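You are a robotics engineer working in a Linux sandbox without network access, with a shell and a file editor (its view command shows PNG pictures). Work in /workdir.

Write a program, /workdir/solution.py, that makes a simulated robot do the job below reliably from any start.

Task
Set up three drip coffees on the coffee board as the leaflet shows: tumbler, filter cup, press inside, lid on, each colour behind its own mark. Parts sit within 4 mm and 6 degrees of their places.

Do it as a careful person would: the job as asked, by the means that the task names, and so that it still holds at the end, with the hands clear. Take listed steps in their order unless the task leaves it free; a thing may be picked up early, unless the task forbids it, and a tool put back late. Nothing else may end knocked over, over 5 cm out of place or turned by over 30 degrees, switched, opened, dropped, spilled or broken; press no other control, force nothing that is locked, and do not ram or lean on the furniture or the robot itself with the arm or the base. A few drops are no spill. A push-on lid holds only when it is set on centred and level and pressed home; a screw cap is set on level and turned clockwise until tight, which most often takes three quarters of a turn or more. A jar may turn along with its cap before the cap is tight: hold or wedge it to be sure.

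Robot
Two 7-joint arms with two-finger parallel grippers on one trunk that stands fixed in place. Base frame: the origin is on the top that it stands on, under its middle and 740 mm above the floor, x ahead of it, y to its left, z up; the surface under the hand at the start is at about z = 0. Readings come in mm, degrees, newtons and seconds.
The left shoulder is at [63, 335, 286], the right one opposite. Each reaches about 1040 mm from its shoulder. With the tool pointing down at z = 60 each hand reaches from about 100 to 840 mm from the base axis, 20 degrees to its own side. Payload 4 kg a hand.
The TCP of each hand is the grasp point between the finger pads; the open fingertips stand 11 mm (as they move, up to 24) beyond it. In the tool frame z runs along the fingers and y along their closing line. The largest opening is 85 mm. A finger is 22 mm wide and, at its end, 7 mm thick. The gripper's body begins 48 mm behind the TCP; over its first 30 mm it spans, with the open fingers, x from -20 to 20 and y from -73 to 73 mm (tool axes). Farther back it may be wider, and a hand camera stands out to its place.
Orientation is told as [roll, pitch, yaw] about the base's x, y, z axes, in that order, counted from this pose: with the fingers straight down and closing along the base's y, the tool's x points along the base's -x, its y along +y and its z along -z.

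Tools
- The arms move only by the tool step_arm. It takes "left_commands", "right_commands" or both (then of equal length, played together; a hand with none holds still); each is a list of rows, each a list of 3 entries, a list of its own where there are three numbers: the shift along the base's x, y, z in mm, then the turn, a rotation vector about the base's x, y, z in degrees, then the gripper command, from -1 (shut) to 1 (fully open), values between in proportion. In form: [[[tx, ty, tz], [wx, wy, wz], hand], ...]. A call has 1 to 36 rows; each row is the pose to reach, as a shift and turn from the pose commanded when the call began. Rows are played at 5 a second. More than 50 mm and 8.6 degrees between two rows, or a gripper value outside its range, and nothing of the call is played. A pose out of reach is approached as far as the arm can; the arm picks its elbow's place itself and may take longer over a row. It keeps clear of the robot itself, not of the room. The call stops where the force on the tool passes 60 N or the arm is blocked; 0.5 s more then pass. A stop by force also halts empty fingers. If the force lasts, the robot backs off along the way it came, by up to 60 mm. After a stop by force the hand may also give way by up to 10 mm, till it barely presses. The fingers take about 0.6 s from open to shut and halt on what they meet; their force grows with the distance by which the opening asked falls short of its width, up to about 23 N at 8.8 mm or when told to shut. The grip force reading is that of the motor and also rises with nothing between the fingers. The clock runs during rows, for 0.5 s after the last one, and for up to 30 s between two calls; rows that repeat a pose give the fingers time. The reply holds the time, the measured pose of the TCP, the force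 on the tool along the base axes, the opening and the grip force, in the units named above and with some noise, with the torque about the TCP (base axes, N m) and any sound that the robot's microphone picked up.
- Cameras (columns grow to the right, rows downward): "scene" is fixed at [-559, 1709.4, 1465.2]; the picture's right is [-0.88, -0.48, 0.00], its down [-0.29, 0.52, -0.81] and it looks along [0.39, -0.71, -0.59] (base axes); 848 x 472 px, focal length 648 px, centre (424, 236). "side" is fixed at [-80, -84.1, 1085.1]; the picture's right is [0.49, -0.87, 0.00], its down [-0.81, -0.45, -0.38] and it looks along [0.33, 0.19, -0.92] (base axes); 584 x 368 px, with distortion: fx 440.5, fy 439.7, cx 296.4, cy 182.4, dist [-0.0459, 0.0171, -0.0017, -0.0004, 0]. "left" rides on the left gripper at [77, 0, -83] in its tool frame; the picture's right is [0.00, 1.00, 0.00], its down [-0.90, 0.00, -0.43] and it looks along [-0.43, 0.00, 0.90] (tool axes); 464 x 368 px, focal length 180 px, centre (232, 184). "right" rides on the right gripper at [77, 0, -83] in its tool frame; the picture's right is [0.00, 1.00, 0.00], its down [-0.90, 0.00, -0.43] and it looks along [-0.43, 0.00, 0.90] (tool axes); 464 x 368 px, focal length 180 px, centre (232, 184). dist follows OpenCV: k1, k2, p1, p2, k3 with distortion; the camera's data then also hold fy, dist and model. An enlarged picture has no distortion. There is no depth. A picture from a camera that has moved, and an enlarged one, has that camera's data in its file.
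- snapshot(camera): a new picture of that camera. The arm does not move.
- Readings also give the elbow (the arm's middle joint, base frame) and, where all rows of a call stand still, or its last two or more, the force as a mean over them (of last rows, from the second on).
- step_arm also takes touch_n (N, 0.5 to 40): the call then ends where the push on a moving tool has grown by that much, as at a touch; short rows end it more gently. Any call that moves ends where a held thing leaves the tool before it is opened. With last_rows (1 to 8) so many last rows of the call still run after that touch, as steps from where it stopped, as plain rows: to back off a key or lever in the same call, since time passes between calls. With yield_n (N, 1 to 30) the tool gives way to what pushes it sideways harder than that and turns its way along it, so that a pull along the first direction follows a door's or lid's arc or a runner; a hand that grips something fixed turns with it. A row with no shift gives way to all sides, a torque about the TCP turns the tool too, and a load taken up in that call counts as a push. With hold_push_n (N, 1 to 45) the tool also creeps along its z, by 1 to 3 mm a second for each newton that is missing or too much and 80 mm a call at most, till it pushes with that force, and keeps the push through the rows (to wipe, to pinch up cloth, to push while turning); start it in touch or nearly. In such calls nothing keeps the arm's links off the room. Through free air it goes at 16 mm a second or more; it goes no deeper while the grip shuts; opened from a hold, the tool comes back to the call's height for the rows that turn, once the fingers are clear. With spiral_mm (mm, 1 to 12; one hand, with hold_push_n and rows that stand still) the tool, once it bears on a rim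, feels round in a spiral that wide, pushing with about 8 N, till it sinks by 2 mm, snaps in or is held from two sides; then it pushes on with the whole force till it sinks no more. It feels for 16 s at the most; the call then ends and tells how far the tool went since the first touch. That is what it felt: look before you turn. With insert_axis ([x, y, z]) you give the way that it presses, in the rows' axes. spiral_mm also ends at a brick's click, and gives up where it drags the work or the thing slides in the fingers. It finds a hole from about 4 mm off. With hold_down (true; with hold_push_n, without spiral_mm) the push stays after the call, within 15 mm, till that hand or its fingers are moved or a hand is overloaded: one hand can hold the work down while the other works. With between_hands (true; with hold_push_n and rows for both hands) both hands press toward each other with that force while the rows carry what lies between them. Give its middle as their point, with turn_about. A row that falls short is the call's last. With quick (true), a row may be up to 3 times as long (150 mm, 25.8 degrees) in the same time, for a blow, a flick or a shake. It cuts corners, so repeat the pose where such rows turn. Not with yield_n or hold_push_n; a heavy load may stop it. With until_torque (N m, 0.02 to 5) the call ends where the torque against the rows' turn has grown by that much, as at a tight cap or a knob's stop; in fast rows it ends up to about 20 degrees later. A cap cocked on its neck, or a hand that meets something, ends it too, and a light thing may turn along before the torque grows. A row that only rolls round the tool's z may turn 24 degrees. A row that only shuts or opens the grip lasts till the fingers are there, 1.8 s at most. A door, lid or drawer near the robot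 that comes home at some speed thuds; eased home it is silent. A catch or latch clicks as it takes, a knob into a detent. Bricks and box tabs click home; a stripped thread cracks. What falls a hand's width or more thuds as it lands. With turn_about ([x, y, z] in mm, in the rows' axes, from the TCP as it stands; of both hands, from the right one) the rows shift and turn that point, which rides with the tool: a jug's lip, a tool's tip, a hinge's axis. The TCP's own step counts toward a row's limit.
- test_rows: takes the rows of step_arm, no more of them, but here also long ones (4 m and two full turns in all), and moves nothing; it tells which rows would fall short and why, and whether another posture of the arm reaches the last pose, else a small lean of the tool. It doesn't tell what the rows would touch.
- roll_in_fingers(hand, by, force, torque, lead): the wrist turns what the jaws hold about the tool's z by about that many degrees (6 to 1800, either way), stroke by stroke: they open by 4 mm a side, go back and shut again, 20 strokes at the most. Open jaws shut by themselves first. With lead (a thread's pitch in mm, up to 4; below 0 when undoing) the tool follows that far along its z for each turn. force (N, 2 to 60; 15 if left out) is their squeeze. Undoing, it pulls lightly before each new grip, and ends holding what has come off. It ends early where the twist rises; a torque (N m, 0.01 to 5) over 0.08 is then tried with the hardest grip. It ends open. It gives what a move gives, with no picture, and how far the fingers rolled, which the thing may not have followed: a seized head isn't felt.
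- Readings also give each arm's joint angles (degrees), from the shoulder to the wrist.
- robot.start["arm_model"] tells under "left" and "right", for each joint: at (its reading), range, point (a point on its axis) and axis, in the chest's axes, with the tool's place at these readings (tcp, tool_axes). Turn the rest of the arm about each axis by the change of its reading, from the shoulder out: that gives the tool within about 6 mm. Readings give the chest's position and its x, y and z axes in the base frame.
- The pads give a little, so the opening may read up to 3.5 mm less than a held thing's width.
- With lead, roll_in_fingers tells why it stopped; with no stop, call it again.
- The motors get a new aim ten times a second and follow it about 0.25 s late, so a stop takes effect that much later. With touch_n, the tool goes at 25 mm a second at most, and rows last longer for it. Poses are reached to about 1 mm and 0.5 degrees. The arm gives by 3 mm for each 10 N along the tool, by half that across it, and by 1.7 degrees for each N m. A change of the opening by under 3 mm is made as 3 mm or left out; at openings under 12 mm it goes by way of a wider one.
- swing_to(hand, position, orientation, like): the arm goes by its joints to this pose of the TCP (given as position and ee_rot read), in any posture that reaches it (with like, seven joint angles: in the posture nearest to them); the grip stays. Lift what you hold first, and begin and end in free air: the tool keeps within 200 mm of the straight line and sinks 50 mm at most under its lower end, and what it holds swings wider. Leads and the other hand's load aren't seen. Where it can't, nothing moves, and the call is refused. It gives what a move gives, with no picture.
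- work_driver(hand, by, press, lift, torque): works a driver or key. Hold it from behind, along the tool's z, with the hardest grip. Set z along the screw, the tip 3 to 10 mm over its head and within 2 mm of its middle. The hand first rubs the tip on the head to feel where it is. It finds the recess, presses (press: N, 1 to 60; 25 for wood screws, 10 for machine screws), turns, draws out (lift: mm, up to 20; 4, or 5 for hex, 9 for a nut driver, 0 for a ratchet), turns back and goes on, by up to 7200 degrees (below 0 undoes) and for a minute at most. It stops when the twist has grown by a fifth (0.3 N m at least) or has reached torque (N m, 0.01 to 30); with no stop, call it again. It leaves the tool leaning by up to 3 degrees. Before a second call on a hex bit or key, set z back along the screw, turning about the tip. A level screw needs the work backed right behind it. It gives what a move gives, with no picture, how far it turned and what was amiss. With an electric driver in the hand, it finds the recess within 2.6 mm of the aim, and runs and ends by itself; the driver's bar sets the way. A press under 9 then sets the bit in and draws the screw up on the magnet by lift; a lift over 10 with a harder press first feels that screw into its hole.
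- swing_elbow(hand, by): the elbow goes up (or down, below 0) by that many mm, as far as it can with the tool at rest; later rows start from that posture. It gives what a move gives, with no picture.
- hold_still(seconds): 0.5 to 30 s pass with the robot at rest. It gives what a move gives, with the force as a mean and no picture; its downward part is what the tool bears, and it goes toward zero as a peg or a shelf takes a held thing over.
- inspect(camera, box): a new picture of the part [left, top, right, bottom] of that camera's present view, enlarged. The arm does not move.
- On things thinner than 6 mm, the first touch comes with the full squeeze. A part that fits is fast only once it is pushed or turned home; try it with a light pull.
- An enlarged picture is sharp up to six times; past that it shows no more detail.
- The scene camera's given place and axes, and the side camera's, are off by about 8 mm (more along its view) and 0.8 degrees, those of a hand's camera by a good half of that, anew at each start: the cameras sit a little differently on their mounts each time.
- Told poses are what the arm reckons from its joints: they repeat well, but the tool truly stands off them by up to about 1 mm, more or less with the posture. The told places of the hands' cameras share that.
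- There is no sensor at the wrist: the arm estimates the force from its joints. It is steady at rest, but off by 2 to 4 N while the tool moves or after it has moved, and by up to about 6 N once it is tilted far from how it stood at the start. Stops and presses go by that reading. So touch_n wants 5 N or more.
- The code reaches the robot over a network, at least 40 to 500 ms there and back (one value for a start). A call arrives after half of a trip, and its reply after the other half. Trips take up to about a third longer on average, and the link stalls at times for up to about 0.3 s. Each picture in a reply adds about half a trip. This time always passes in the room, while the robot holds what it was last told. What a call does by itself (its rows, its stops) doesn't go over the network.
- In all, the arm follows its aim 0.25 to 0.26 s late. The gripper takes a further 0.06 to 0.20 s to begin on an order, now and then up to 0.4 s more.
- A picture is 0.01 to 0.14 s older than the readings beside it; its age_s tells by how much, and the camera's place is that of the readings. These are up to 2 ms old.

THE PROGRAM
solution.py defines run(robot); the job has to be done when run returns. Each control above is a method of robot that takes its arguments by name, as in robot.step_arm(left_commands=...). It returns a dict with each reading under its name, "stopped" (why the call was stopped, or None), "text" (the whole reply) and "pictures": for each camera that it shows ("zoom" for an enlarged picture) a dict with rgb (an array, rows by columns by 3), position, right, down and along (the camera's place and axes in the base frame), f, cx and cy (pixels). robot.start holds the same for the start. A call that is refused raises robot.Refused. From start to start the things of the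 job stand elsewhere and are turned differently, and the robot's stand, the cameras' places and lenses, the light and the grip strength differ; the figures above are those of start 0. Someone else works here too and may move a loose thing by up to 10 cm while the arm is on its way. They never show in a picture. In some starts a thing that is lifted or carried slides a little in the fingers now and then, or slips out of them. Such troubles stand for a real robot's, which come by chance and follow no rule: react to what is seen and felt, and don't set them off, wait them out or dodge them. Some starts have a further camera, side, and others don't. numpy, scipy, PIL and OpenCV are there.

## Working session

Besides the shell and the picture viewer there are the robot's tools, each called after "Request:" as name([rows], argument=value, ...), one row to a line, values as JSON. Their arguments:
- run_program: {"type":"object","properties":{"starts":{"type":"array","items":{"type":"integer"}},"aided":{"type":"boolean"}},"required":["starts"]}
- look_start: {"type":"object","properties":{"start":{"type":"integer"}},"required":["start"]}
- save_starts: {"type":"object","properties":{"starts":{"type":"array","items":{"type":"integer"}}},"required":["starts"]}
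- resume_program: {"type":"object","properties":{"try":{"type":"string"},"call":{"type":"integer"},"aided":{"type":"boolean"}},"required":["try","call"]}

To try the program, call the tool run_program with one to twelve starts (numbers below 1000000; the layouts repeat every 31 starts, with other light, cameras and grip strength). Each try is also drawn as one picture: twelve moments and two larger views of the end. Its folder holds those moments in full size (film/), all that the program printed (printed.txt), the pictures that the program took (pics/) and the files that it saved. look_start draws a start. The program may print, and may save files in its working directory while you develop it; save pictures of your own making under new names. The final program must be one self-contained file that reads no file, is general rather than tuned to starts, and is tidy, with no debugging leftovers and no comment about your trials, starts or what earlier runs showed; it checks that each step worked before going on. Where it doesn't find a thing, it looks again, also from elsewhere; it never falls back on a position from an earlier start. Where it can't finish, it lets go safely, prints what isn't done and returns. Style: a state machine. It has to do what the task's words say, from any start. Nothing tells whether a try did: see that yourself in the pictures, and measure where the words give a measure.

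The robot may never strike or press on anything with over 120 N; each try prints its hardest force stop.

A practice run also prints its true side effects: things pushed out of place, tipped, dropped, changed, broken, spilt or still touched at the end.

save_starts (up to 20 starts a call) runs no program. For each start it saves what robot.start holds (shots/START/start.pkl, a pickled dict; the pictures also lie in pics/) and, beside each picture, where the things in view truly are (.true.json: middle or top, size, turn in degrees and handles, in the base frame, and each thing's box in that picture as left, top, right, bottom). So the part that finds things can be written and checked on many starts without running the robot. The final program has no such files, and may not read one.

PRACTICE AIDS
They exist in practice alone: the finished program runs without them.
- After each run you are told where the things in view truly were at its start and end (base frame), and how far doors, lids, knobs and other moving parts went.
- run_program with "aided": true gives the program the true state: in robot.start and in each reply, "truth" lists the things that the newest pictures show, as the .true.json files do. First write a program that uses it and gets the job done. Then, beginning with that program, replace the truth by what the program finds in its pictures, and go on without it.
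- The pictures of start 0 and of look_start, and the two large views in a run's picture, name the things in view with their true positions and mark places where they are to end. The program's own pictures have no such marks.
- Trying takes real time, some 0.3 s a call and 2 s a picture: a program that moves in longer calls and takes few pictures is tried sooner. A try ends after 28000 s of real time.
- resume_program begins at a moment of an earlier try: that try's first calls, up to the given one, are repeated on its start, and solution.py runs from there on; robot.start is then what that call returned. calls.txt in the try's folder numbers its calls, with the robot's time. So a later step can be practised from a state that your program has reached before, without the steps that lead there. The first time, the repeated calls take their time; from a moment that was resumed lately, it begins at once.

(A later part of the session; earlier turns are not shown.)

```bash
cd /workdir && cat src/g_job.py
```

```text
# -------------------------------------------------------------------- the job

FAST, CARRY, SLOW = 220.0, 130.0, 45.0  # mm a second
MOST_SETBACKS = 14                      # in a row, with no further part in its place
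MOST_STEPS = 600


class Job:
    """The state machine: each state is a method that returns the next one."""

    def __init__(self, robot):
        self.robot = robot
        self.arms = [Arm(robot, "left"), Arm(robot, "right")]
        self.room = Room(self.arms)
        self.views = []                 # the newest wide pictures
        self.blobs = []                 # where they show something on the table
        self.plan = None
        self.lost = None                # where a part that is missing was last
        self.doubt = False              # whether the board and the stacks want another look
        self.setbacks = 0
        self.fewest_wanted = 3 * len(ORDER)

    def run(self):
        state = self.survey
        for _ in range(MOST_STEPS):
            try:
                state = state()
            except (Trouble, self.robot.Refused, ValueError, cv2.error) as trouble:
                print(f"{state.__name__}: {trouble}")
                self.setbacks += 1
                state = self.recover
            if state is None or self.setbacks > MOST_SETBACKS:
                break
        self.finish()

    # ---- eyes

    def view_of(self, arm, picture):
        view = View(picture, arm, self.arms)
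        arm.aim = view.tool
        return view

    def snapshot(self, arm):
        return self.view_of(arm, self.robot.snapshot(camera=arm.name)["pictures"][arm.name])

    def zoom(self, arm, *balls):
        """An enlarged picture that holds these balls (centre, radius)."""
        points = np.concatenate([circle(c, axis, r, 0.0, 12)[0] for c, r in balls for axis in np.eye(3)])
        d = ((points - arm.position) @ arm.axes - LENS) @ LENS_AXES - arm.mount[:3]
        pixels = (d[:, :2] / np.maximum(d[:, 2:], 20.0) * arm.focal + arm.picture / 2).clip(0, arm.picture)
        half = arm.picture / 2 * np.clip(np.max(np.ptp(pixels, axis=0) / arm.picture), 1 / 6, 1.0)
        centre = np.clip((pixels.min(0) + pixels.max(0)) / 2, half, arm.picture - half)
        box = np.r_[centre - half, centre + half].round(2).tolist()
        return self.view_of(arm, self.robot.inspect(camera=arm.name, box=box)["pictures"]["zoom"])

    def nearest_arms(self, point):
        return sorted(self.arms, key=lambda arm: norm(arm.shoulder - point) - norm(arm.position - arm.rest[:3]) / 3)

    def go_and_see(self, arm, point, height, **how):
        """Bring an arm's camera over a point."""
        if arm.asked < FULL_OPEN:
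            arm.fingers(FULL_OPEN)
        return any(self.travel(arm, pose) for pose in self.room.viewpoints(arm, point, height, **how))

    def watch(self, point, radius, side=0):
        """An enlarged picture of a place from over it, or from a side (1 or -1)."""
        height = max(230.0, point[2] + 110.0)
        there = [arm for arm in self.arms if not side and in_view(arm.pose, point) and arm.pose[2] < height + 80
                 and unit(from_tool(arm.pose, LENS[None])[0] - point)[2] > 0.85]
        for arm in there or self.nearest_arms(point):
            if there or self.go_and_see(arm, point, height, side=side):
                return self.zoom(arm, (point, radius))
        raise Trouble("no hand can be brought over a place to look at it")

    def look_round(self, place):
        """Wide pictures of a place on the table, from two sides."""
        for arm in self.nearest_arms(place):
            side = np.copysign(1.0, arm.roll)
            views = [self.snapshot(arm) for roll in (75, -75)
                     if self.go_and_see(arm, at_height(place, 0.0), 290.0, turn=side * roll)]
            if views:
                return views
        return []

    def opaque(self, but=()):
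        return [part for part in self.room.parts if part.kind is not TUMBLER and part not in but]

    def check_hold(self, arm, *balls):
        """Measure the part in the fingers, in a picture that holds these balls too."""
        load = arm.load
        view = self.zoom(arm, (load.middle, load.kind.radius + 18), *balls)
        hold, score = measure_hold(view, arm.hold)
        print("DEV hold", hold.part.name, hold.foot - arm.hold.foot, round(hold.lean - arm.hold.lean, 1), round(score, 2))
        if score > 0.35:
            arm.hold = hold
        elif self.plan.slot is not None:
            raise Trouble(f"the {hold.part.name} cannot be made out in the fingers")
        return view

    def forget(self, part, place):
        print(f"the {part.name} is not where it was")
        self.room.parts.remove(part)
        self.lost = place

    def look_at_seat(self, part, side=0):
        return measure_seat(self.watch(part.middle, part.kind.radius + 22, side), part, self.opaque([part]))

    def verify(self, part):
        """See how a part sits in its stack, from other sides too if in doubt.  False if it is gone."""
        place, best = self.room.place(part.kind, part.slot), None
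        for side in (0, 1, -1):
            found, score = self.look_at_seat(part, side)
            off = found.foot - place
            print("DEV seat", part.name, off, round(found.tilt, 1), round(score, 2))
            if score > 0.5 and norm(off[:2]) < (4.0 if part.seated else 3.0) and off[2] < 3.0 and found.tilt < 4.0:
                if not part.seated:
                    part.foot, part.seated = at_height(found.foot, part.kind.seat), True
                return True
            best = found if score > 0.5 else best
        if best is None:
            self.forget(part, part.foot)
            return False
        print(f"the {part.name} does not sit well")
        part.foot, part.seated = best.foot, False
        self.setbacks += 1
        return True

    # ---- moves

    @staticmethod
    def guarded(arm, stop):
        if arm.hold is not None and not arm.holds:
            raise Trouble(f"the {arm.hold.part.name} left the fingers")
        if stop:
            raise Trouble(f"the {arm.name} arm was stopped: {stop}")

    def travel(self, arm, goal, alone=True):
        """Go to a pose by a clear way, with the other arm at rest.  False if there is none."""
        other = self.room.other(arm)
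        if alone and norm(other.position - other.rest[:3]) > 15 and not self.travel(other, other.rest, alone=False):
            raise Trouble(f"the {other.name} arm finds no way to its place of rest")
        arm.raise_elbow()
        opening = arm.opening if arm.hold else max(arm.opening, arm.asked)
        for legs in itertools.islice(self.room.ways(arm, arm.pose, goal, opening, arm.hold), 6):
            if not legs or arm.reaches(legs):
                for leg in legs:
                    self.guarded(arm, arm.follow(leg, CARRY if arm.hold else FAST))
                return norm(arm.position - goal[:3]) < 5
        return False

    @staticmethod
    def put_down(arm):
        """Lower whatever is still in the fingers till it bears, and take the hand off it."""
        if arm.opening > 3.0:
            arm.rise(-arm.load.lowest - 6.0, 25.0, touch_n=7)
            arm.fingers(min(FULL_OPEN, max(arm.hold.part.grip.release, arm.opening + 14.0)))
        arm.hold = None
        arm.rise(70.0)

    # ---- states: getting to know the room

    def survey(self):
        """Look all round from high up, for the leaflet, the wall and the board."""
        room = self.room
        for arm in self.arms:
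            high = arm.polar(arm.pose)
            high[2] = OVERHEAD + 10
            for radius in (high[1], min(high[1], 420.0 - 50.0 * min(self.setbacks, 3))):
                high[1] = radius
                self.guarded(arm, arm.follow(arm.sweep(arm.polar(arm.pose), high), FAST))
        self.views = []
        for arm in self.arms:
            place = arm.polar(arm.pose)
            for turn in sorted((-45.0, -135.0, -225.0, -315.0), key=lambda t: abs(t - place[3])):
                self.guarded(arm, arm.follow(arm.sweep(arm.polar(arm.pose), np.r_[place[:3], turn, 0.0]), FAST))
                self.views.append(self.snapshot(arm))
            measure_wood(arm, self.views)
        leaflet, board = find_leaflet(self.views), find_board(self.views)
        if leaflet is None or board is None:
            raise Trouble("the leaflet or the board is not in sight")
        room.leaflet, room.board, room.wall = leaflet, board, find_wall(self.views, leaflet)
        for arm in self.arms:
            arm.rest = room.choose_rest(arm)
        return self.calibrate

    def calibrate(self):
        """Find on the board how the next camera sits on its hand, and read the marks."""
        room = self.room
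        arm = next(arm for arm in self.arms if not arm.mount.any())
        centre, side = at_height(room.board, BOARD_TOP), np.copysign(1.0, arm.roll)
        views = [self.zoom(arm, (centre, 125.0)) for roll, height in ((115, 250), (40, 150), (-40, 240), (-115, 160))
                 if self.go_and_see(arm, centre, height + 10.0 * (self.setbacks % 3), turn=side * roll)]
        if len(views) < 3:
            raise Trouble(f"the {arm.name} hand cannot be brought over the board")
        mount, board, scores = calibrate(views, room.board)
        marks = read_marks(views, board)
        print("DEV calibrate", arm.name, np.round(mount, 2).tolist(), board, np.round(scores, 2).tolist(), marks)
        if min(scores) < 0.5 or sorted(marks) != sorted(COLOURS):
            board = find_board(self.look_round(centre), room.board)
            room.board = room.board if board is None else board
            raise Trouble(f"the {arm.name} camera cannot make out the board and its marks")
        arm.mount, room.board, room.marks = mount, board, marks
        for view in self.views:
            view.mount = view.arm.mount
        return self.find_parts if room.other(arm).mount.any() else self.calibrate

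    def find_parts(self):
        """Look closely at everything that stands on the table and is not known yet."""
        room = self.room
        blobs, table = find_blobs(self.views, room)
        room.table = table if room.table is None else room.table
        self.blobs = sorted(blobs, key=lambda blob: -bearing(blob) if self.lost is None else norm(blob - self.lost))
        for blob, side in itertools.product(self.blobs, (0, 1)):
            if room.missing() and not room.explains(blob):
                view = self.watch(at_height(blob, 30.0), 85.0, side)
                part = identify(view, at_height(blob, 0.0), 36.0, self.opaque())
                print("DEV blob", blob, part and (part.name, part.foot))
                room.add(part)
        return self.find_strays

    def find_strays(self):
        """Look for missing parts in any pose: at the spots left over, on the board and on the stacks."""
        room = self.room
        places = []
        for slot, middle in enumerate(to_base(room.board, at_height(RECESSES * [1, 0], 0.0))):
            places.append((middle, 60.0, (0.0, 11.0, BOARD_TOP)))
            places += [(part.foot + UP * part.kind.height, 24.0, (-4.0,)) for part in room.stack(slot)[:2][-1:]]
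        if self.lost is not None:
            places.sort(key=lambda place: norm(place[0] - self.lost))
        spots = [(at_height(blob, 0.0), 52.0, (0.0,)) for blob in self.blobs if not room.explains(blob)]
        for base, reach, floors in spots + places:
            if room.missing():
                views = [self.watch(base + 35.0 * UP, reach + 50.0, side) for side in (1, -1)]
                for kind, colour in room.missing():
                    part, score = find_fallen(views, kind, base, reach, floors, room)
                    print("DEV stray", kind.name, base, part.middle, round(part.tilt), round(score, 2))
                    if score > (0.72 if kind in (PRESS, LID) else 0.6):
                        part.colour = colour
                        room.add(part)
        self.lost = None
        return self.choose

    def search(self):
        """Take new wide pictures, first of where a part was last, then of the whole table."""
        room = self.room
        self.setbacks += 1 if self.lost is not None else 3
        room.parts = [part for part in room.parts
                      if part.slot is not None or self.lost is not None and norm((part.foot - self.lost)[:2]) > 120]
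        places = [self.lost] if self.lost is not None else [
            arm.shoulder + heading(bearing(at_height(room.board, 0) - arm.shoulder) + np.sign(arm.shoulder[1]) * turn)
            * (270.0 + 40.0 * (self.setbacks % 4)) for arm in self.arms for turn in (10, 65)]
        self.views = [view for place in places for view in self.look_round(place)]
        if not self.views:
            self.lost = None
            raise Trouble("no hand can be brought over the table to search it")
        return self.find_parts

    def inspect(self):
        """Look at the top of each stack; if none is where it was, the board is looked for first."""
        room = self.room
        stacks = [room.stack(slot)[::-1] for slot in range(3)]
        if not any(self.look_at_seat(stack[0])[1] > 0.5 for stack in stacks if stack):
            frame = room.board
            for side in (0, 1, -1):
                board, score = measure_board(self.watch(at_height(frame, BOARD_TOP), 150.0, side), frame, room.parts)
                print("DEV inspect", board - room.board, round(score, 2))
                if score > 0.7:
                    room.move_board(board)
                    break
                board = find_board(self.look_round(at_height(room.board, 0.0)), room.board)
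                frame = room.board if board is None else board
        for stack in stacks:
            any(self.verify(part) for part in stack)
        self.doubt = False
        return self.choose

    # ---- states: one part

    def choose(self):
        """Plan the next step of the leaflet, with the parts nearest the board first."""
        room, self.plan = self.room, None
        wanted = room.wanted()
        if self.doubt:
            return self.inspect
        if not wanted:
            return None
        jobs = [(part, slot) for kind, slot in wanted if kind is wanted[0][0] for part in room.fitting(kind, slot)]
        if self.lost is not None or not jobs:
            return self.search
        jobs.sort(key=lambda job: (norm(job[0].foot[:2] - room.board[:2]), -norm(job[0].foot - room.slot(job[1]))))
        plans = itertools.chain((room.plan_aside(part) for part in room.parts if part.astray),
                                (planner(part, room.place(part.kind, slot), slot)
                                 for planner in (room.plan, room.plan_by_stages)
                                 for part, slot in jobs if not part.astray),
                                (room.plan_aside(other) for part, _ in jobs for other in room.neighbours(part)))
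        self.plan = next(filter(None, plans), None)
        if self.plan is None:
            print(f"no clear way to bring a {wanted[0][0].name} to the board")
            return self.search
        return self.approach

    def approach(self):
        """Hover over the part and measure it."""
        arm, hold = self.plan.arm, self.plan.hold
        part, planned = hold.part, hold.part.foot
        part.tried.append((arm, hold.lean, self.plan.yaw))
        arm.asked = part.opening
        if not self.travel(arm, self.room.taking(hold, self.plan.yaw)[0]):
            raise Trouble(f"no way to the {part.name}")
        view = self.zoom(arm, (part.middle, part.kind.radius + 30))
        if part.astray:
            found, score = part, still_lies(view, part, self.room.board)
            print("DEV lies", part.name, arm.name, arm.pose, hold.lean, round(score, 2))
        else:
            found, score = locate(view, part.kind, part.foot, 16.0, self.opaque([part]))
            score *= likeness(view, found) if part.slot is None else 1.0
        if score < 0.45 or found.colour != part.colour:
            self.forget(part, part.foot)
            return self.choose
        part.foot = found.foot
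        return self.take if norm(part.foot - planned) < 6 else self.choose

    def take(self):
        """Go down round the part, check that it is between the fingers, grip and lift it."""
        arm, hold = self.plan.arm, self.plan.hold
        part = hold.part
        hover, grasp = self.room.taking(hold, self.plan.yaw)
        self.guarded(arm, arm.follow(np.array([moved(hover, -10 * UP), grasp]), 100.0, touch_n=12))
        if not part.astray:
            view = self.zoom(arm, (part.middle, part.kind.radius + 22))
            found, score = locate(view, part.kind, part.foot, 8.0, self.opaque([part]))
            print("DEV take", part.name, arm.name, part.foot, found.foot - part.foot, round(score, 2), view.tool[0] - grasp[:3])
            if score < 0.4 or norm(found.foot - part.foot) > 3.5:
                raise Trouble(f"the {part.name} is not between the fingers")
            tcp, axes = view.tool
            hold = Hold(part, (part.foot - tcp) @ axes * [1, 0, 1], hold.axis)
        arm.fingers(0.0)
        print("DEV grip", part.name, arm.opening)
        if abs(arm.opening - part.grip.width) > 4.5:
            raise Trouble(f"the fingers closed to {arm.opening} mm, not on the {part.name}")
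        arm.hold, arm.slipped = hold, False
        lift = 20.0 + (part.overlap if part.slot is None else part.kind.entry)
        if part.slot is not None:
            part.foot, part.slot = at_height(part.foot, 0.0), None
        self.guarded(arm, arm.rise(lift, SLOW))
        return self.carry

    def carry(self):
        """Bring the part to where its place is in sight."""
        plan, arm = self.plan, self.plan.arm
        costs = self.room.setting_costs(arm, arm.hold, plan.foot, plan.slot)
        sights, _, downs = self.room.setting(arm.hold, plan.foot, YAWS)
        for i in np.argsort(costs + np.abs(arm.posture(downs)["roll"] - arm.roll) / 400)[:5]:
            plan.yaw = YAWS[i]
            if np.isfinite(costs[i]) and self.travel(arm, sights[i]):
                return self.stand_up if arm.hold.part.astray else self.align
        raise Trouble(f"no way to carry the {arm.hold.part.name} on")

    def stand_up(self):
        """Stand a part that was astray on the table, from where it is taken like any other."""
        part = self.plan.hold.part
        self.put_down(self.plan.arm)
        part.foot, part.axis = self.plan.foot, UP
        return self.choose

    def align(self):
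        """Measure the place and the part in the fingers, and bring one over the other."""
        room, plan, arm = self.room, self.plan, self.plan.arm
        part = arm.hold.part
        view = self.check_hold(arm, (plan.foot + UP * part.kind.entry, 95.0 if part.kind is TUMBLER else 42.0))
        if plan.slot is not None:
            if part.kind is TUMBLER:
                board, score = measure_board(view, room.board, [arm.load] + [p for p in room.parts if p is not part])
                print("DEV board", board - room.board, round(score, 2))
                if score > 0.5:
                    room.move_board(board)
            else:
                under = room.stack(plan.slot)[0 if part.kind is CUP else 1]
                found, score = locate(view, under.kind, under.foot, 8.0, [arm.load])
                print("DEV under", under.name, found.foot - under.foot, found.foot - room.slot(plan.slot, under.kind.seat), round(score, 2))
                if score > 0.5:
                    under.foot = found.foot
            if score <= 0.5:
                self.doubt = True
                raise Trouble(f"the place for the {part.name} is not where it was")
            plan.foot = room.place(part.kind, plan.slot)
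        _, over, _ = room.setting(arm.hold, plan.foot, plan.yaw)
        self.guarded(arm, arm.follow(np.array([moved(over, 22.0 * UP), moved(over, 8.0 * UP), over]), 70.0))
        return self.set_down

    def set_down(self):
        """Lower the part till it is felt to bear at the height of its seat."""
        room, plan, arm = self.room, self.plan, self.plan.arm
        part = arm.hold.part
        for _ in range(5):
            view = self.check_hold(arm)
            _, over, down = room.setting(arm.hold, plan.foot, plan.yaw)
            off = view.tool[0] - over[:3]
            if norm(off) < 2.5:
                if not arm.follow(np.array([moved(over, -4.0 * UP), moved(down, 9.0 * UP)]), 25.0, touch_n=7):
                    drift = at_height(arm.position - down[:3], 0.0)
                    arm.line(moved(down, -0.7 * drift - 4.0 * UP), 7.0, touch_n=6)
                high = arm.position[2] - down[2]
                print("DEV down", part.name, off, arm.position - down[:3])
                self.guarded(arm, None)
                if high < 3.0:
                    return self.let_go
                print(f"the {part.name} bears {high:.1f} mm too high")
            self.guarded(arm, arm.line(over, SLOW))
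        self.doubt = True
        self.setbacks += 3
        raise Trouble(f"the {part.name} does not go into its place")

    def let_go(self):
        """Open the fingers and lift the hand off."""
        plan, arm = self.plan, self.plan.arm
        part, arm.hold = arm.hold.part, None
        part.foot, part.slot = plan.foot, plan.slot
        arm.fingers(part.grip.release)
        self.guarded(arm, arm.rise(70.0))
        return self.choose if part.slot is None else self.check

    def check(self):
        """See that the part sits in its place."""
        self.verify(self.plan.hold.part)
        wanted = len(self.room.wanted())
        if wanted < self.fewest_wanted:
            self.fewest_wanted, self.setbacks = wanted, 0
        self.doubt |= wanted == 0
        return self.choose

    # ---- states: troubles, and the end

    def recover(self):
        """Get the hands free and up after a trouble."""
        room, plan = self.room, self.plan
        if room.board is None:
            return self.survey
        if not all(arm.mount.any() for arm in self.arms):
            return self.calibrate
        if plan is None:
            return self.choose
        arm, part = plan.arm, plan.hold.part
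        if arm.hold is None:
            if room.clearance(arm, arm.pose[None], arm.opening)[0] < 20.0:
                arm.fingers(max(arm.opening, part.opening))
                arm.rise(60.0)
            return self.choose
        arm.fingers(0.0)
        foot = arm.load.foot
        near = plan.slot is not None and norm(foot[:2] - plan.foot[:2]) < 25.0
        if not arm.holds:
            self.put_down(arm)
            self.doubt |= norm(foot[:2] - room.board[:2]) < BOARD_HALF[0] + 90.0
            if near:
                part.foot, part.slot = plan.foot, plan.slot
                return self.check
            self.forget(part, foot)
            return self.choose
        if near:
            self.guarded(arm, arm.rise(plan.foot[2] + part.kind.entry + 32.0 - foot[2], SLOW))
        for spot in room.free_spots(part)[self.setbacks:][:30]:
            if np.isfinite(room.setting_costs(arm, arm.hold, spot, None)).any():
                plan.foot, plan.slot = spot, None
                return self.carry
        return None

    def finish(self):
        """Put down what is held, take the hands away, and tell what is not done."""
        for arm in self.arms:
            try:
                if arm.hold is not None:
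                    self.put_down(arm)
                if arm.rest is not None:
                    self.travel(arm, arm.rest, alone=False)
            except (Trouble, self.robot.Refused) as trouble:
                print(f"finish: {trouble}")
        for kind, slot in self.room.wanted():
            print(f"not done: the {kind.name} behind the {self.room.marks[slot]} mark")
        if not self.room.wanted():
            print("the stacks could not be looked over at the end" if self.doubt else "three drip coffees are set up")


def run(robot):
    Job(robot).run()
```

```bash
cd /workdir && cat src/a_head.py src/d_view.py
```

```text
"""Set up three drip coffees on the coffee board, in the leaflet's order.

The hand cameras find the room and the parts and are calibrated on the board.
Every part is measured before it is taken, again in the fingers, and once more
in its place.  Lengths are in mm and angles in degrees, in the base frame.
A tool pose is [x, y, z, yaw, lean]: the lean is about the closing line, so the
pads always stand upright.
"""
import itertools
from dataclasses import dataclass, field

import cv2
import numpy as np
from scipy import ndimage
from scipy.optimize import least_squares
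from scipy.spatial.transform import Rotation

# ---------------------------------------------------------------- the things


@dataclass(frozen=True)
class Grip:
    """Where and how the fingers take a part."""
    width: float        # what they close on
    height: float       # of the point on the part's axis that they take it by
    depth: float        # how far their tips reach past that point
    wide: float         # opening to take it
    release: float      # opening to let it go
    slack: float = 0.0  # the tilt that it may keep when let go, as it rights itself


@dataclass(frozen=True, eq=False)
class Kind:
    """A round part.  Heights count from its underside."""
    name: str
    height: float
    radius: float
    outline: tuple      # (radius, from height, to height) of the cylinders that enclose it
    rings: tuple        # (radius, height, look) of the circles seen from above
    edges: tuple        # (radius, height, side faced; 0 for both) of the circles seen from anywhere
    flanks: tuple       # (radius, height) of points on its side wall
    seat: float         # height of its underside over the table when it is in place
    entry: float        # how far it sinks into what takes it
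    coloured: bool
    standing: Grip
    lying: Grip

    def drop(self, tilt):
        """How far its lowest point lies under its foot at a tilt."""
        a = np.radians(tilt)
        return max(radius * abs(np.sin(a)) - z * np.cos(a) for radius, *ends in self.outline for z in ends)


TUMBLER = Kind(
    "tumbler", height=78.0, radius=29.0, outline=((29.0, 0.0, 78.0),),
    rings=((27.55, 77.9, "line"), (23.05, 22.7, "fall")),
    edges=((27.5, 77.5, 0), (23.0, 22.7, 1), (22.4, 9.0, -1)),
    flanks=((22.6, 12), (22.9, 19), (24.0, 32), (24.6, 44), (25.2, 56), (25.8, 68)),
    seat=12.0, entry=10.0, coloured=False,
    standing=Grip(57.3, 61.0, 19.0, 85.0, 74.0), lying=Grip(51.0, 42.0, 12.0, 74.0, 80.0, 20.0))
CUP = Kind(
    "cup", height=66.0, radius=41.0, outline=((41.0, 5.0, 8.0), (28.0, 0.0, 65.0)),
    rings=((25.25, 66.0, "rise"), (28.2, 66.0, "step"), (38.9, 8.8, "groove")),
    edges=((27.5, 65.5, 1), (41.0, 8.0, 0), (24.0, 0.0, -1)),
    flanks=((27.0, 20), (27.0, 30), (27.0, 40), (28.3, 56)),
    seat=84.0, entry=6.0, coloured=True,
    standing=Grip(57.0, 49.0, 19.0, 85.0, 74.0), lying=Grip(55.0, 40.0, 12.0, 76.0, 80.0, 32.0))
PRESS = Kind(
    "press", height=29.0, radius=23.5, outline=((23.5, 0.0, 4.0), (7.2, 0.0, 28.5)),
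    rings=((23.5, 4.2, "fall"), (6.1, 29.2, "step"), (19.6, 4.2, "holes"), (14.55, 4.2, "holes")),
    edges=((23.5, 2.5, 0), (6.5, 28.5, 1)),
    flanks=((7.0, 19), (7.0, 25)),
    seat=112.5, entry=37.5, coloured=False,
    standing=Grip(14.2, 24.0, 5.0, 36.0, 19.0), lying=Grip(46.0, 2.0, 7.0, 64.0, 72.0, 55.0))
LID = Kind(
    "lid", height=30.0, radius=30.0, outline=((30.0, 0.0, 7.5), (18.0, 0.0, 12.0), (8.4, 0.0, 29.5)),
    rings=((30.2, 7.7, "step"), (7.0, 30.0, "step")),
    edges=((30.0, 6.5, 0), (7.5, 29.5, 1)),
    flanks=((8.0, 19), (8.0, 25)),
    seat=144.0, entry=6.0, coloured=True,
    standing=Grip(16.3, 22.0, 5.0, 38.0, 30.0), lying=Grip(59.0, 6.5, 7.0, 76.0, 85.0, 60.0))
ORDER = (TUMBLER, CUP, PRESS, LID)
COLOURS = ("silver", "gold", "red")
CUP_BORE, CUP_BED = 25.4, 28.0

BOARD_HALF = np.array([170.0, 55.0])
BOARD_TOP = 22.0
RECESSES = np.array([[-105.0, 8.0], [0.0, 8.0], [105.0, 8.0]])
RECESS_RADIUS = 26.15
MARKS = np.array([[-105.0, -41.0], [0.0, -41.0], [105.0, -41.0]])
MARK_HALF = np.array([24.1, 8.1])

LEAFLET_HALF = np.array([210.0, 96.5])
LEAFLET_TOP = 265.0
LEAFLET_RUN = 134.0


@dataclass(eq=False)
class Part:
    kind: Kind
    colour: str
    foot: np.ndarray                    # middle of its underside
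    axis: np.ndarray = field(default_factory=lambda: np.array([0.0, 0.0, 1.0]))
    slot: int = None                    # the stack that it stands in
    seated: bool = False                # whether it was seen to sit well there
    tried: list = field(default_factory=list)   # the grasps (arm, lean, yaw) that led to trouble

    @property
    def name(self):
        return f"{self.colour} {self.kind.name}" if self.kind.coloured else self.kind.name

    @property
    def tilt(self):
        return float(np.degrees(np.arccos(np.clip(self.axis[2], -1, 1))))

    @property
    def middle(self):
        return self.foot + self.axis * self.kind.height / 2

    @property
    def lowest(self):
        return self.foot[2] - self.kind.drop(self.tilt)

    @property
    def astray(self):
        """Whether it is neither in a stack nor upright on the table."""
        return self.slot is None and (self.tilt > 0.1 or self.foot[2] > 0.1)

    @property
    def grip(self):
        return self.kind.standing if self.tilt < 50.0 else self.kind.lying

    @property
    def overlap(self):
        """How far the fingers reach down past its top."""
        return self.kind.height - self.grip.height + self.grip.depth

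    @property
    def opening(self):
        """The opening of the fingers to take it."""
        return self.grip.wide if self.slot is None else self.grip.release


class Trouble(Exception):
    """A step did not go as it should."""


# ------------------------------------------------------------------ geometry

UP = np.array([0.0, 0.0, 1.0])


def norm(v):
    return np.linalg.norm(v, axis=-1)


def unit(v):
    return v / np.maximum(norm(v), 1e-9)[..., None]


def dot(a, b):
    return (a * b).sum(-1)


def wrap(angle):
    return (angle + 180.0) % 360.0 - 180.0


def heading(angle):
    a = np.radians(angle)
    return np.stack([np.cos(a), np.sin(a), np.zeros_like(a)], -1)


def bearing(v):
    return np.degrees(np.arctan2(v[..., 1], v[..., 0]))


def grid(*axes):
    return np.stack(np.meshgrid(*axes, indexing="ij"), -1).reshape(-1, len(axes)).astype(float)


def to_base(frame, points):
    """Points given in a level frame [x, y, yaw], in the base frame."""
    frame = np.asarray(frame, float)[..., None, :]
    along, across = heading(frame[..., 2]), heading(frame[..., 2] + 90.0)
    return (frame * [1, 1, 0] + along * points[..., :1] + across * points[..., 1:2]
            + UP * points[..., 2:])


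def to_frame(frame, points):
    d = points - [frame[0], frame[1], 0.0]
    return np.stack([d @ heading(frame[2]), d @ heading(frame[2] + 90.0), d[..., 2]], -1)


def at_height(xy, z):
    xy = np.asarray(xy, float)[..., :2]
    return np.concatenate([xy, np.full(xy.shape[:-1] + (1,), float(z))], -1)


def box_gap(points, low, high):
    d = np.maximum(np.asarray(low) - points, points - np.asarray(high))
    return norm(np.maximum(d, 0)) + np.minimum(d.max(-1), 0)


def rod_gap(points, a, b):
    t = np.clip(dot(points - a, b - a) / dot(b - a, b - a), 0, 1)
    return norm(points - a - t[..., None] * (b - a))


def part_gap(points, part):
    d = points - part.foot
    along = d @ part.axis
    out = norm(d - along[..., None] * part.axis)
    return np.min([box_gap(np.stack([out, along], -1), (-r, low), (r, high))
                   for r, low, high in part.kind.outline], 0)


def within(points, part):
    """Whether points lie in a part's solid."""
    d = points - part.foot
    along = d @ part.axis
    hollow = (part.kind is CUP) & (along > CUP_BED) & (norm(d - along[..., None] * part.axis) < CUP_BORE)
    return (part_gap(points, part) < -0.3) & ~hollow


def circle(foot, axis, radius, height, count):
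    """Points of a circle round an axis, and their outward directions."""
    foot, axis = np.asarray(foot, float)[..., None, :], np.asarray(axis, float)[..., None, :]
    u = unit(np.cross(axis, [0.6, 0.64, 0.48]))
    a = np.arange(count)[:, None] * 2 * np.pi / count
    out = u * np.cos(a) + np.cross(axis, u) * np.sin(a)
    return foot + height * axis + radius * out, out


# --------------------------------------------------------------- the pictures


class View:
    """A picture from a hand's camera, with the robot as it stood then."""

    def __init__(self, picture, arm, arms):
        self.rgb = cv2.GaussianBlur(picture["rgb"].astype(np.float32), (0, 0), 0.8)
        self.arm, self.mount, self.opening = arm, arm.mount, arm.opening
        self.told = (np.array(picture["position"]),
                     np.column_stack([picture["right"], picture["down"], picture["along"]]))
        self.f, self.centre = picture["f"], np.array([picture["cx"], picture["cy"]])
        rods = [rod for a in arms for rod in a.rods()[:3 if a is arm else 5]] + list(MAST)
        self.robot = np.array([[*(a + (b - a) * t), r] for a, b, r in rods
                               for t in np.linspace(0, 1, 2 + int(norm(b - a) / r))])

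    def camera(self, mount=None):
        """The camera's true place and axes."""
        mount = self.mount if mount is None else mount
        position, axes = self.told
        return position + axes @ mount[:3], axes @ Rotation.from_rotvec(mount[3:], degrees=True).as_matrix()

    @property
    def tool(self):
        """The TCP and the tool's axes, as the camera's told place gives them."""
        axes = self.told[1] @ LENS_AXES.T
        return self.told[0] - axes @ LENS, axes

    @property
    def tones(self):
        """Redness, yellowness and brightness of each pixel, against those of the table's wood."""
        r, g, b = np.moveaxis(np.log(self.rgb + 4.0), -1, 0)
        return np.stack([r - g, g - b, (r + g + b) / 3], -1) - self.arm.wood.astype(np.float32)

    def project(self, points, mount=None):
        position, axes = self.camera(mount)
        d = (points - position) @ axes
        return d[..., :2] / np.maximum(d[..., 2:], 1.0) * self.f + self.centre

    def scale(self, point):
        """Pixels to the millimetre at a point."""
        position, axes = self.camera()
        return self.f / max((point - position) @ axes[:, 2], 1.0)

    def inside(self, pixels, margin=2.0):
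        return ((pixels > margin) & (pixels < np.array(self.rgb.shape[1::-1]) - margin)).all(-1)

    def sample(self, pixels, image=None):
        image = self.rgb if image is None else image
        flat = (pixels.reshape(-1, 2) - 0.5).clip(-5, 5000).astype(np.float32)
        rows = np.resize(flat, (1 + len(flat) // 1000, 1000, 2))
        values = cv2.remap(image, rows, None, cv2.INTER_LINEAR, borderMode=cv2.BORDER_REPLICATE)
        return values.reshape(-1, *image.shape[2:])[:len(flat)].reshape(pixels.shape[:-1] + image.shape[2:])

    def sees(self, points, parts=()):
        """Whether points lie in the picture and are not hidden by the robot or these parts."""
        position, _ = self.camera()
        seen = self.inside(self.project(points))
        rays = position - points[seen]
        length = norm(rays)[:, None]
        hidden = self.behind_hand(points[seen])
        along = np.clip(-(rays / length) @ (self.robot[:, :3] - position).T, 0, length)
        hidden |= (norm(self.robot[:, :3] - position) ** 2 - along ** 2 < self.robot[:, 3] ** 2).any(-1)
        for part in parts:
            close = rod_gap(part.middle, points[seen], position) < 60
            steps = points[seen][close, None] + (rays / length)[close, None] * np.arange(3.0, 220.0, 3.0)[:, None]
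            hidden[close] |= within(steps, part).any(-1)
        seen[seen] = ~hidden
        return seen

    def masked(self, image):
        """An image of this view, set to zero where the robot is and along its border."""
        position, axes = self.camera()
        height, width = image.shape
        pixels = grid(np.arange(2, height, 4), np.arange(2, width, 4))[:, ::-1]
        rays = unit(np.column_stack([(pixels - self.centre) / self.f, np.ones(len(pixels))]) @ axes.T)
        free = self.sees(position + rays * (position[2] / np.maximum(-rays[:, 2:], 0.3)))
        free = cv2.resize(free.reshape(len(range(2, height, 4)), -1).astype(np.float32), (width, height))
        return np.pad((image * (free > 0.9))[1:-1, 1:-1], 1).astype(np.float32)

    def behind_hand(self, points):
        tcp, axes = self.tool
        eye = (self.camera()[0] - tcp) @ axes
        rays = (points - tcp) @ axes - eye
        rays = np.where(np.abs(rays) < 1e-6, 1e-6, rays)
        pad, tip = self.opening / 2, fingertip(self.opening)
        boxes = [((-12.5, pad - 1.0, tip - 45), (12.5, pad + 15.5, tip + 2)),
                 ((-21.0, pad + 3.0, tip - 62), (21.0, pad + 36.0, tip - 36)),
                 ((-21.0, 0.4 * pad + 8.0, -60), (21.0, pad + 42.0, tip - 50)),
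                 ((-21.0, 0.0, -80), (21.0, 60.0, -48)), ((-38.0, 0.0, -140), (38.0, 40.0, -66))]
        hidden = np.zeros(len(points), bool)
        for (low, high), side in itertools.product(boxes, (1, -1)):
            t = (np.array([low, high])[:, None] * [1, side, 1] - eye) / rays
            enter, leave = t.min(0).max(-1), t.max(0).min(-1)
            hidden |= (enter < leave) & (enter < 1) & (leave > 0)
        return hidden
```

```bash
cd /workdir && cat src/b_arm.py dev.py
```

```text
# ------------------------------------------------------------------ the arms

DOWN = np.diag([-1.0, 1.0, -1.0])
LENS = np.array([77.0, 0.0, -83.0])
LENS_AXES = Rotation.from_euler("xyz", [-25.5, 0.0, 90.0], degrees=True).as_matrix()
FULL_OPEN = 85.0
SPAN = (250.0, 724.0)                   # usable distances from shoulder to wrist
LEANS = (0.0, -8.0, 8.0, -15.0, 15.0, -22.0, 22.0, -28.0, 28.0, -34.0, 34.0, -40.0)
STEEP_LEANS = np.arange(-136.0, 137.0, 8.0)
MAST = ((np.array([0.0, 0.0, -40.0]), np.array([0.0, 0.0, 30.0]), 52.0),
        (np.array([-12.0, 0.0, 100.0]), np.array([-240.0, 0.0, 1020.0]), 24.0))
MAST_BRACKET = ((-110.0, -27.0, 40.0), (74.0, 27.0, 108.0))


def tool_axes(poses):
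    """The tool's x, y and z axes as columns."""
    ahead, lean = heading(poses[..., 3]), np.radians(poses[..., 4:5])
    return np.stack([np.sin(lean) * UP - np.cos(lean) * ahead, heading(poses[..., 3] + 90.0),
                     -np.sin(lean) * ahead - np.cos(lean) * UP], -1)


def pose_from(position, axes):
    return np.array([*position, bearing(axes[:, 1]) - 90.0,
                     np.degrees(np.arctan2(axes[2, 0], -axes[2, 2]))])


def moved(poses, shift):
    return np.concatenate([poses[..., :3] + shift, poses[..., 3:]], -1)


def from_tool(poses, points):
    return poses[..., None, :3] + points @ np.swapaxes(tool_axes(poses), -1, -2)


def in_view(poses, point):
    """Whether a point lies well inside the picture, above the fingers."""
    d = ((point - poses[..., :3])[..., None, :] @ tool_axes(poses))[..., 0, :] - LENS
    right, down, along = np.moveaxis(d @ LENS_AXES, -1, 0)
    return (np.abs(right) < 0.75 * along) & (down > -0.66 * along) & (down < 0.03 * along)


def fingertip(opening):
    """How far the fingertips stand beyond the TCP."""
    return np.sqrt(57.15 ** 2 - (opening / 2 - 5.6) ** 2) - 32.7


def hand_balls(opening):
    """Balls [x, y, z, radius] in the tool frame that enclose the hand."""
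    tip, pad, share = fingertip(opening), opening / 2, opening / FULL_OPEN
    finger = [(x, pad + 6.5, tip - back, r) for x in (-5, 5)
              for back, r in ((6, 7.5), (17, 8.5), (30, 8.5))]
    finger += [(0, pad + 20, tip - 48, 16), (0, 42 + 22 * share, -40 - 20 * share, 17),
               (0, 52 + 9 * share, -60 - 24 * share, 17), (0, 18, -72, 26), (62, 28, -149, 23)]
    body = [(0, 0, -115, 42), (0, 0, -155, 44), (0, 0, -195, 46), (0, 0, -235, 48),
            (0, 0, -275, 52), (0, 0, -310, 62), (-40, 0, -100, 27), (82, 0, -96, 25),
            (55, 0, -115, 18), (62, 0, -149, 23)]
    return np.array(finger + [(x, -y, z, r) for x, y, z, r in finger] + body, float)


@dataclass(eq=False)
class Hold:
    """A part as it sits in the fingers, in the tool frame."""
    part: Part
    foot: np.ndarray
    axis: np.ndarray
    tilt: float = 0.0                   # at which it is to be set down

    @classmethod
    def planned(cls, part, lean, tilt=0.0):
        """The hold that results from taking a part with this lean to its axis; a knob is taken clear of its disc."""
        grip, a = part.grip, np.radians(lean)
        axis = np.array([np.sin(a), 0.0, -np.cos(a)])
        rise = max(0.0, 9.0 * abs(np.sin(a)) - 1.5) if grip.width < 30 else 0.0
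        point = np.array([0.0, 0.0, fingertip(grip.width) - grip.depth])
        return cls(part, point - axis * (grip.height + rise), axis, tilt)

    @classmethod
    def choices(cls, part):
        """The holds to try; a part that lies is set down nearly upright, or else laid down elsewhere."""
        if part.grip is part.kind.standing:
            return [cls.planned(part, lean) for lean in LEANS]
        return [cls.planned(part, lean, -np.clip(lean, -slack, slack))
                for lean in STEEP_LEANS for slack in (part.grip.slack, 180.0)]

    @property
    def lean(self):
        """The lean of the tool that holds the part upright."""
        return float(np.degrees(np.arctan2(self.axis[0], -self.axis[2])))

    def pose(self, foot, yaw, tilt=0.0):
        """The tool poses at which the part is on this foot, tilted towards the yaw."""
        yaw = np.asarray(yaw, float)
        poses = np.stack([0 * yaw] * 3 + [yaw, self.lean + tilt + 0 * yaw], -1)
        return moved(poses, foot - tool_axes(poses) @ self.foot)

    def balls(self):
        points = [circle(self.foot, self.axis, r - 4, z, 12 if r > 10 else 3)[0]
                  for r, low, high in self.part.kind.outline
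                  for z in np.linspace(low + 2, high - 2, 1 + int((high - low) // 25))]
        return np.pad(np.concatenate(points), ((0, 0), (0, 1)), constant_values=4.5)


class Arm:
    """One arm: its postures and the rows that move it."""

    def __init__(self, robot, name):
        self.robot, self.name = robot, name
        model = robot.start["arm_model"][name]
        joints = np.array(model["point"]) + robot.start["chest position"]
        self.shoulder = np.array([*joints[0, :2], joints[1, 2]])
        self.upper, self.fore = norm(joints[3] - joints[1]), norm(joints[5] - joints[3])
        self.hand = norm(np.array(model["tcp"]) - model["point"][5])
        self.roll_sign = np.sign(np.dot(model["axis"][6], model["tool_axes"][2]))
        picture = robot.start["pictures"][name]
        self.focal, self.picture = picture["f"], np.array(picture["rgb"].shape[1::-1], float)
        self.mount = np.zeros(6)        # how the camera sits off its told place
        self.wood = np.zeros(3)         # the tones of the table in its pictures
        self.asked = FULL_OPEN
        self.hold = None
        self.slipped = False            # whether what it took last has left the tool
        self.rest = None
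        self.read(robot.start)
        self.aim = self.position, self.axes

    def read(self, reply):
        key = self.name + "_"
        self.position = np.array(reply[key + "position"])
        self.axes = Rotation.from_euler("xyz", reply[key + "ee_rot"], degrees=True).as_matrix() @ DOWN
        self.pose = pose_from(self.position, self.axes)
        self.opening = reply[key + "opening"]
        self.elbow = np.array(reply[key + "elbow"])
        self.roll = self.roll_sign * reply[key + "joint angles"][6]

    @property
    def holds(self):
        return not self.slipped and abs(self.opening - self.hold.part.grip.width) < 4.5

    @property
    def load(self):
        """The held part as it stands in the base frame."""
        part = self.hold.part
        return Part(part.kind, part.colour, self.aim[0] + self.aim[1] @ self.hold.foot, self.aim[1] @ self.hold.axis)

    def rods(self, pose=None):
        """The arm as rods (from, to, radius), as it stands or at a pose."""
        elbow = self.elbow if pose is None else self.posture(pose)["elbow"]
        pose = self.pose if pose is None else pose
        wrist, palm, lens = from_tool(pose, np.array([[0, 0, -self.hand], [0, 0, -50], [70, 0, -120]]))
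        return [(self.shoulder * [1, 1, 0], self.shoulder, 50.0), (self.shoulder, elbow, 66.0),
                (elbow, wrist, 62.0), (wrist, palm, 62.0), (palm, lens, 62.0)]

    def posture(self, poses):
        """The posture with the elbow up: places, span, wrist bend, twist and roll."""
        axes = tool_axes(poses)
        wrist = poses[..., :3] - self.hand * axes[..., 2]
        d = wrist - self.shoulder
        span, out = norm(d), heading(bearing(d))
        s = np.clip(span, self.upper - self.fore + 1, self.upper + self.fore - 0.1)
        rise = (np.arctan2(d[..., 2], norm(d[..., :2]))
                + np.arccos((self.upper ** 2 + s ** 2 - self.fore ** 2) / (2 * self.upper * s)))
        elbow = self.shoulder + self.upper * (np.cos(rise)[..., None] * out + np.sin(rise)[..., None] * UP)
        fore, side = unit(wrist - elbow), np.cross(UP, out)
        hinge = unit(np.cross(fore, axes[..., 2]))
        return {"wrist": wrist, "elbow": elbow, "span": span, "radius": norm(d[..., :2]),
                "bend": np.degrees(np.arccos(np.clip(dot(fore, axes[..., 2]), -1, 1))),
                "twist": np.degrees(np.arccos(np.clip(dot(hinge, side), -1, 1))),
                "roll": np.degrees(np.arctan2(-dot(hinge, axes[..., 0]), -dot(hinge, axes[..., 1])))}

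    def strain(self, poses):
        """Zero in easy postures, growing towards the joints' ends, infinite past them."""
        p = self.posture(poses)
        roll = np.abs(p["roll"])
        excess = np.stack([(285 - p["span"]) / (285 - SPAN[0]), (p["span"] - 680) / (SPAN[1] - 680),
                           (24 - p["bend"]) / 15, (p["bend"] - 98) / 14, (p["twist"] - 35) / 50,
                           (roll - 105) / 55, (170 - p["radius"]) / 70])
        return np.where(excess.max(0) > 1, np.inf, (np.maximum(excess, 0) ** 2).sum(0))

    def passes(self, poses):
        """Whether the joints can follow these poses, going no further past a limit than they begin."""
        p = self.posture(poses)
        values = np.array([p["bend"], -p["bend"], p["twist"], -p["radius"]])
        return ((values.max(1) <= np.maximum([115.0, -7.0, 100.0, -90.0], values[:, 0])).all()
                and np.abs(p["roll"][len(poses) // 8:]).max() < 172)

    def polar(self, pose):
        """A pose as the wrist's bearing and radius, height, yaw from that bearing, lean."""
        posture = self.posture(pose)
        d, roll = posture["wrist"] - self.shoulder, self.roll if pose is self.pose else posture["roll"]
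        turn = wrap(pose[3] - bearing(d) + 180.0 + roll) - 180.0 - roll
        return np.array([bearing(d), norm(d[:2]), pose[2], turn, pose[4]])

    def sweep(self, a, b):
        """The poses on the way between two polar poses, kept within reach."""
        count = 2 + int(np.max(np.abs(b - a) / [2.0, 12.0, 12.0, 6.0, 3.0]))
        angle, radius, z, turn, lean = np.linspace(a, b, count).T
        rise = z + self.hand * np.cos(np.radians(lean)) - self.shoulder[2]
        limits = [np.sqrt(np.maximum(span ** 2 - rise ** 2, 0)) for span in (SPAN[0] + 0.1, SPAN[1] - 0.1)]
        wrist = self.shoulder + heading(angle) * np.clip(radius, *limits)[:, None] + UP * rise[:, None]
        poses = np.column_stack([wrist, angle + turn, lean])
        return moved(poses, self.hand * tool_axes(poses)[..., 2])

    def rows(self, poses):
        shifts = poses[:, :3] - self.aim[0]
        turns = Rotation.from_matrix(tool_axes(poses) @ self.aim[1].T).as_rotvec(degrees=True)
        for before, turn in zip(turns, turns[1:]):
            if norm(turn - before) > 180:
                turn -= 360.0 * unit(turn)
        grip = float(np.clip(2 * self.asked / FULL_OPEN - 1, -1, 1))
        return [[s.tolist(), t.tolist(), grip] for s, t in zip(shifts, turns)]

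    def reaches(self, legs):
        """Whether the robot itself finds every pose of these legs within reach."""
        poses = np.concatenate(legs)
        rows = self.rows(poses[np.unique(np.linspace(0, len(poses) - 1, 30).round().astype(int))])
        try:
            return "fall short" not in self.robot.test_rows(**{self.name + "_commands": rows})["text"]
        except self.robot.Refused:
            return True

    def play(self, poses, **options):
        """Play one call; returns why it was stopped, or None."""
        reply = self.robot.step_arm(**{self.name + "_commands": self.rows(poses)}, **options)
        self.read(reply)
        self.slipped |= "left the tool" in (reply["stopped"] or "")
        goal, axes = poses[-1, :3], tool_axes(poses[-1])
        share = 1.0 if reply["stopped"] or norm(self.position - goal) > 3 else 0.3
        slack = Rotation.from_matrix(self.axes @ axes.T).as_rotvec()
        self.aim = goal + share * (self.position - goal), Rotation.from_rotvec(share * slack).as_matrix() @ axes
        return reply["stopped"] or ("a pose is out of reach" if norm(self.position - goal) > 25 else None)

    def follow(self, poses, speed, **options):
        """Follow dense poses at this speed (mm a second), easing in and out."""
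        poses = np.vstack([pose_from(*self.aim), poses])
        poses[:, 3] = np.unwrap(poses[:, 3], period=360.0)
        steps = np.diff(poses, axis=0)
        effort = np.maximum(norm(steps[:, :3]) / (speed / 5), norm(steps[:, 3:]) / min(7.5, speed / 20))
        along = np.concatenate([[0.0], np.cumsum(effort + 1e-6)])
        cuts = np.linspace(0, along[-1], 2 + int(along[-1] // 22))
        for begin, end in zip(cuts, cuts[1:]):
            n = int(np.ceil(end - begin)) + 2
            pace = np.minimum(np.minimum(np.arange(1, n + 1), np.arange(n, 0, -1)), 3.0)
            marks = begin + (end - begin) * np.append(np.cumsum(pace), pace.sum()) / pace.sum()
            stop = self.play(np.column_stack([np.interp(marks, along, c) for c in poses.T]), **options)
            if stop:
                return stop
        return None

    def line(self, goal, speed, **options):
        """Go straight to a pose nearby."""
        return self.follow(goal[None], speed, **options)

    def rise(self, by, speed=60.0, **options):
        return self.line(moved(pose_from(*self.aim), by * UP), speed, **options)

    def fingers(self, opening):
        """Drive the fingers to an opening with the arm at rest."""
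        self.asked = opening
        return self.play(np.tile(pose_from(*self.aim), (4, 1)))

    def raise_elbow(self):
        if self.posture(self.pose)["elbow"][2] - self.elbow[2] > 6:
            try:
                self.read(self.robot.swing_elbow(hand=self.name, by=150))
            except self.robot.Refused:
                return
            self.aim = self.position, self.axes



# ---- development wrapper: logs every picture with the arms' state
import pickle as _pk, time as _tm
_LOG = []
_SEED = 0
_DROP = {}
_JOB = []
_WILD = {}
_COUNT = {}
_TAG = ['']
_ARMS = []
class _Robot:
    def __init__(s, r):
        s._r = r; s.start = r.start; s.Refused = r.Refused; s.truth = r.start.get('truth'); s.state = {k: v for k, v in r.start.items() if k not in ('pictures', 'text', 'truth')}
        s.pictures = 0; s.calls = 0; s.rng = np.random.default_rng(int(abs(sum(r.start['left_position'])) * 10) + _SEED)
        _LOG.append(dict(tag='start', st=dict(s.state), truth=s.truth))
    def __getattr__(s, name):
        def call(**kw):
            drop = None
            if name == 'step_arm' and _DROP:
                import inspect as _i
                fs = [f.function for f in _i.stack(0)[1:7]]
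                a = next((a for a in _ARMS if a.hold is not None and a.name + '_commands' in kw), None)
                if a is not None and a.hold.part.kind.name in _DROP and a.holds and any(f in fs for f in ('carry', 'align')) and not a.hold.part.astray:
                    rows = kw[a.name + '_commands']
                    hit = np.flatnonzero(s.rng.random(len(rows)) < _DROP[a.hold.part.kind.name] * np.array([1.0 if _JOB[0].room.gap(at_height(a.aim[0] + q[0], 20.0)[None], _JOB[0].room.parts)[0] < 15 else 0.1 for q in rows]))
                    if len(hit) and _COUNT.get(a.hold.part.kind.name, 0) < 1 and not (_WILD and 'align' in fs):
                        _COUNT[a.hold.part.kind.name] = _COUNT.get(a.hold.part.kind.name, 0) + 1
                        i = hit[0]; g = min(1.0, 2 * (a.hold.part.grip.width + 7) / 85 - 1)
                        kw[a.name + '_commands'] = rows[:i] + [[q[0], q[1], g] for q in rows[i:i + 4]]; drop = a, kw[a.name + '_commands'][-1], fs
                        if _WILD: kw[a.name + '_commands'] = rows[:i + 1]
            r = getattr(s._r, name)(**kw); s.calls += 1
            if drop:
                if _WILD:
                    a = drop[0]; a.read(r); c = a.name + '_commands'; t = min(_WILD[a.hold.part.kind.name], 60) * s.rng.choice([-1, 1]); y = a.axes[:, 1]
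                    up = max(20, 130 - a.position[2]); g = min(1.0, 2 * (a.hold.part.grip.width + 12) / 85 - 1); n = 10
                    t = max(t, -45); go = [[[0, 0, up * k / 4], [0, 0, 0], -1] for k in range(1, 5)] + [[[0, 0, up], (y * t * k / n).tolist(), -1] for k in range(1, n + 1)]
                    if _WILD[a.hold.part.kind.name] > 100: go[-3:] = [[q[0], q[1], g] for q in go[-3:]]
                    s._r.step_arm(**{c: go + [[go[-1][0], go[-1][1], g]] * 4 + [[[0, 0, up + 30], (y * t * k / n).tolist(), g] for k in range(n, -1, -1)]})
                r = s._r.step_arm(**{drop[0].name + '_commands': [[[0, 0, 0], [0, 0, 0], -1]] * 5}); s.calls += 1
                r['stopped'] = 'INJECTED: the held thing left the tool'
                print('DEV drop', drop[0].hold.part.name, 'align' if 'align' in drop[2] else 'carry', np.array(r[drop[0].name + '_position']), r[drop[0].name + '_opening'])
            s.state.update({k: v for k, v in r.items() if k.startswith(('left_', 'right_', 'time_s'))})
            if r.get('truth'): s.truth = r['truth']
            if name == 'test_rows' and 'fall short' in r['text']: print('DEV test', r['text'][:260])
            if r.get('stopped'): print('   . stop', s.calls, r['time_s'], r['stopped'][:110], r['left_position'], r['right_position'], [l for l in r['text'].split('\n') if 'sound' in l or 'heard' in l])
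            for c, p in (r.get('pictures') or {}).items():
                s.pictures += 1
                q = {k: v for k, v in p.items() if k != 'rgb'}; q['png'] = cv2.imencode('.png', p['rgb'])[1]
                import inspect as _i
                tag = '<'.join(f.function for f in _i.stack(0)[1:6])
                _LOG.append(dict(tag=tag, note=_TAG[0], camera=kw.get('camera'), call=s.calls, pic=q, truth=r.get('truth'),
                                 st={k: v for k, v in s.state.items() if k != 'arm_model'}, mounts={a.name: a.mount.copy() for a in _ARMS},
                                 holds={a.name: (a.hold.part.kind.name, a.hold.foot.copy(), a.hold.axis.copy()) for a in _ARMS if a.hold}))
            return r
        return call
_run = run
_print = print
_OUT = []
_R = []
def print(*a):
    line = ' '.join(str(x) for x in a)
    _OUT.append(f"[{_R[0].calls if _R else 0} {_R[0].state.get('time_s') if _R else 0}] " + line)
    if not line.startswith(('DEV', '   . stop', 'not done')): _print(_OUT[-1][:200])
_init = Arm.__init__
def _arm_init(self, *a):
    _init(self, *a); _ARMS.append(self)
Arm.__init__ = _arm_init
_jinit = Job.__init__
def _job_init(self, *a):
    _jinit(self, *a); _JOB[:] = [self]
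Job.__init__ = _job_init
def run(robot):
    np.set_printoptions(precision=1, suppress=True, linewidth=170)
    r = _Robot(robot); _R[:] = [r]; t0 = _tm.process_time()
    try:
        _run(r)
    finally:
        print('dev: calls', r.calls, 'pictures', r.pictures, 'robot time', r.state.get('time_s'), 'cpu', round(_tm.process_time() - t0))
        open('dev.txt', 'w').write('\n'.join(_OUT) + '\n')
        _pk.dump(_LOG, open('log.pkl', 'wb'))
```

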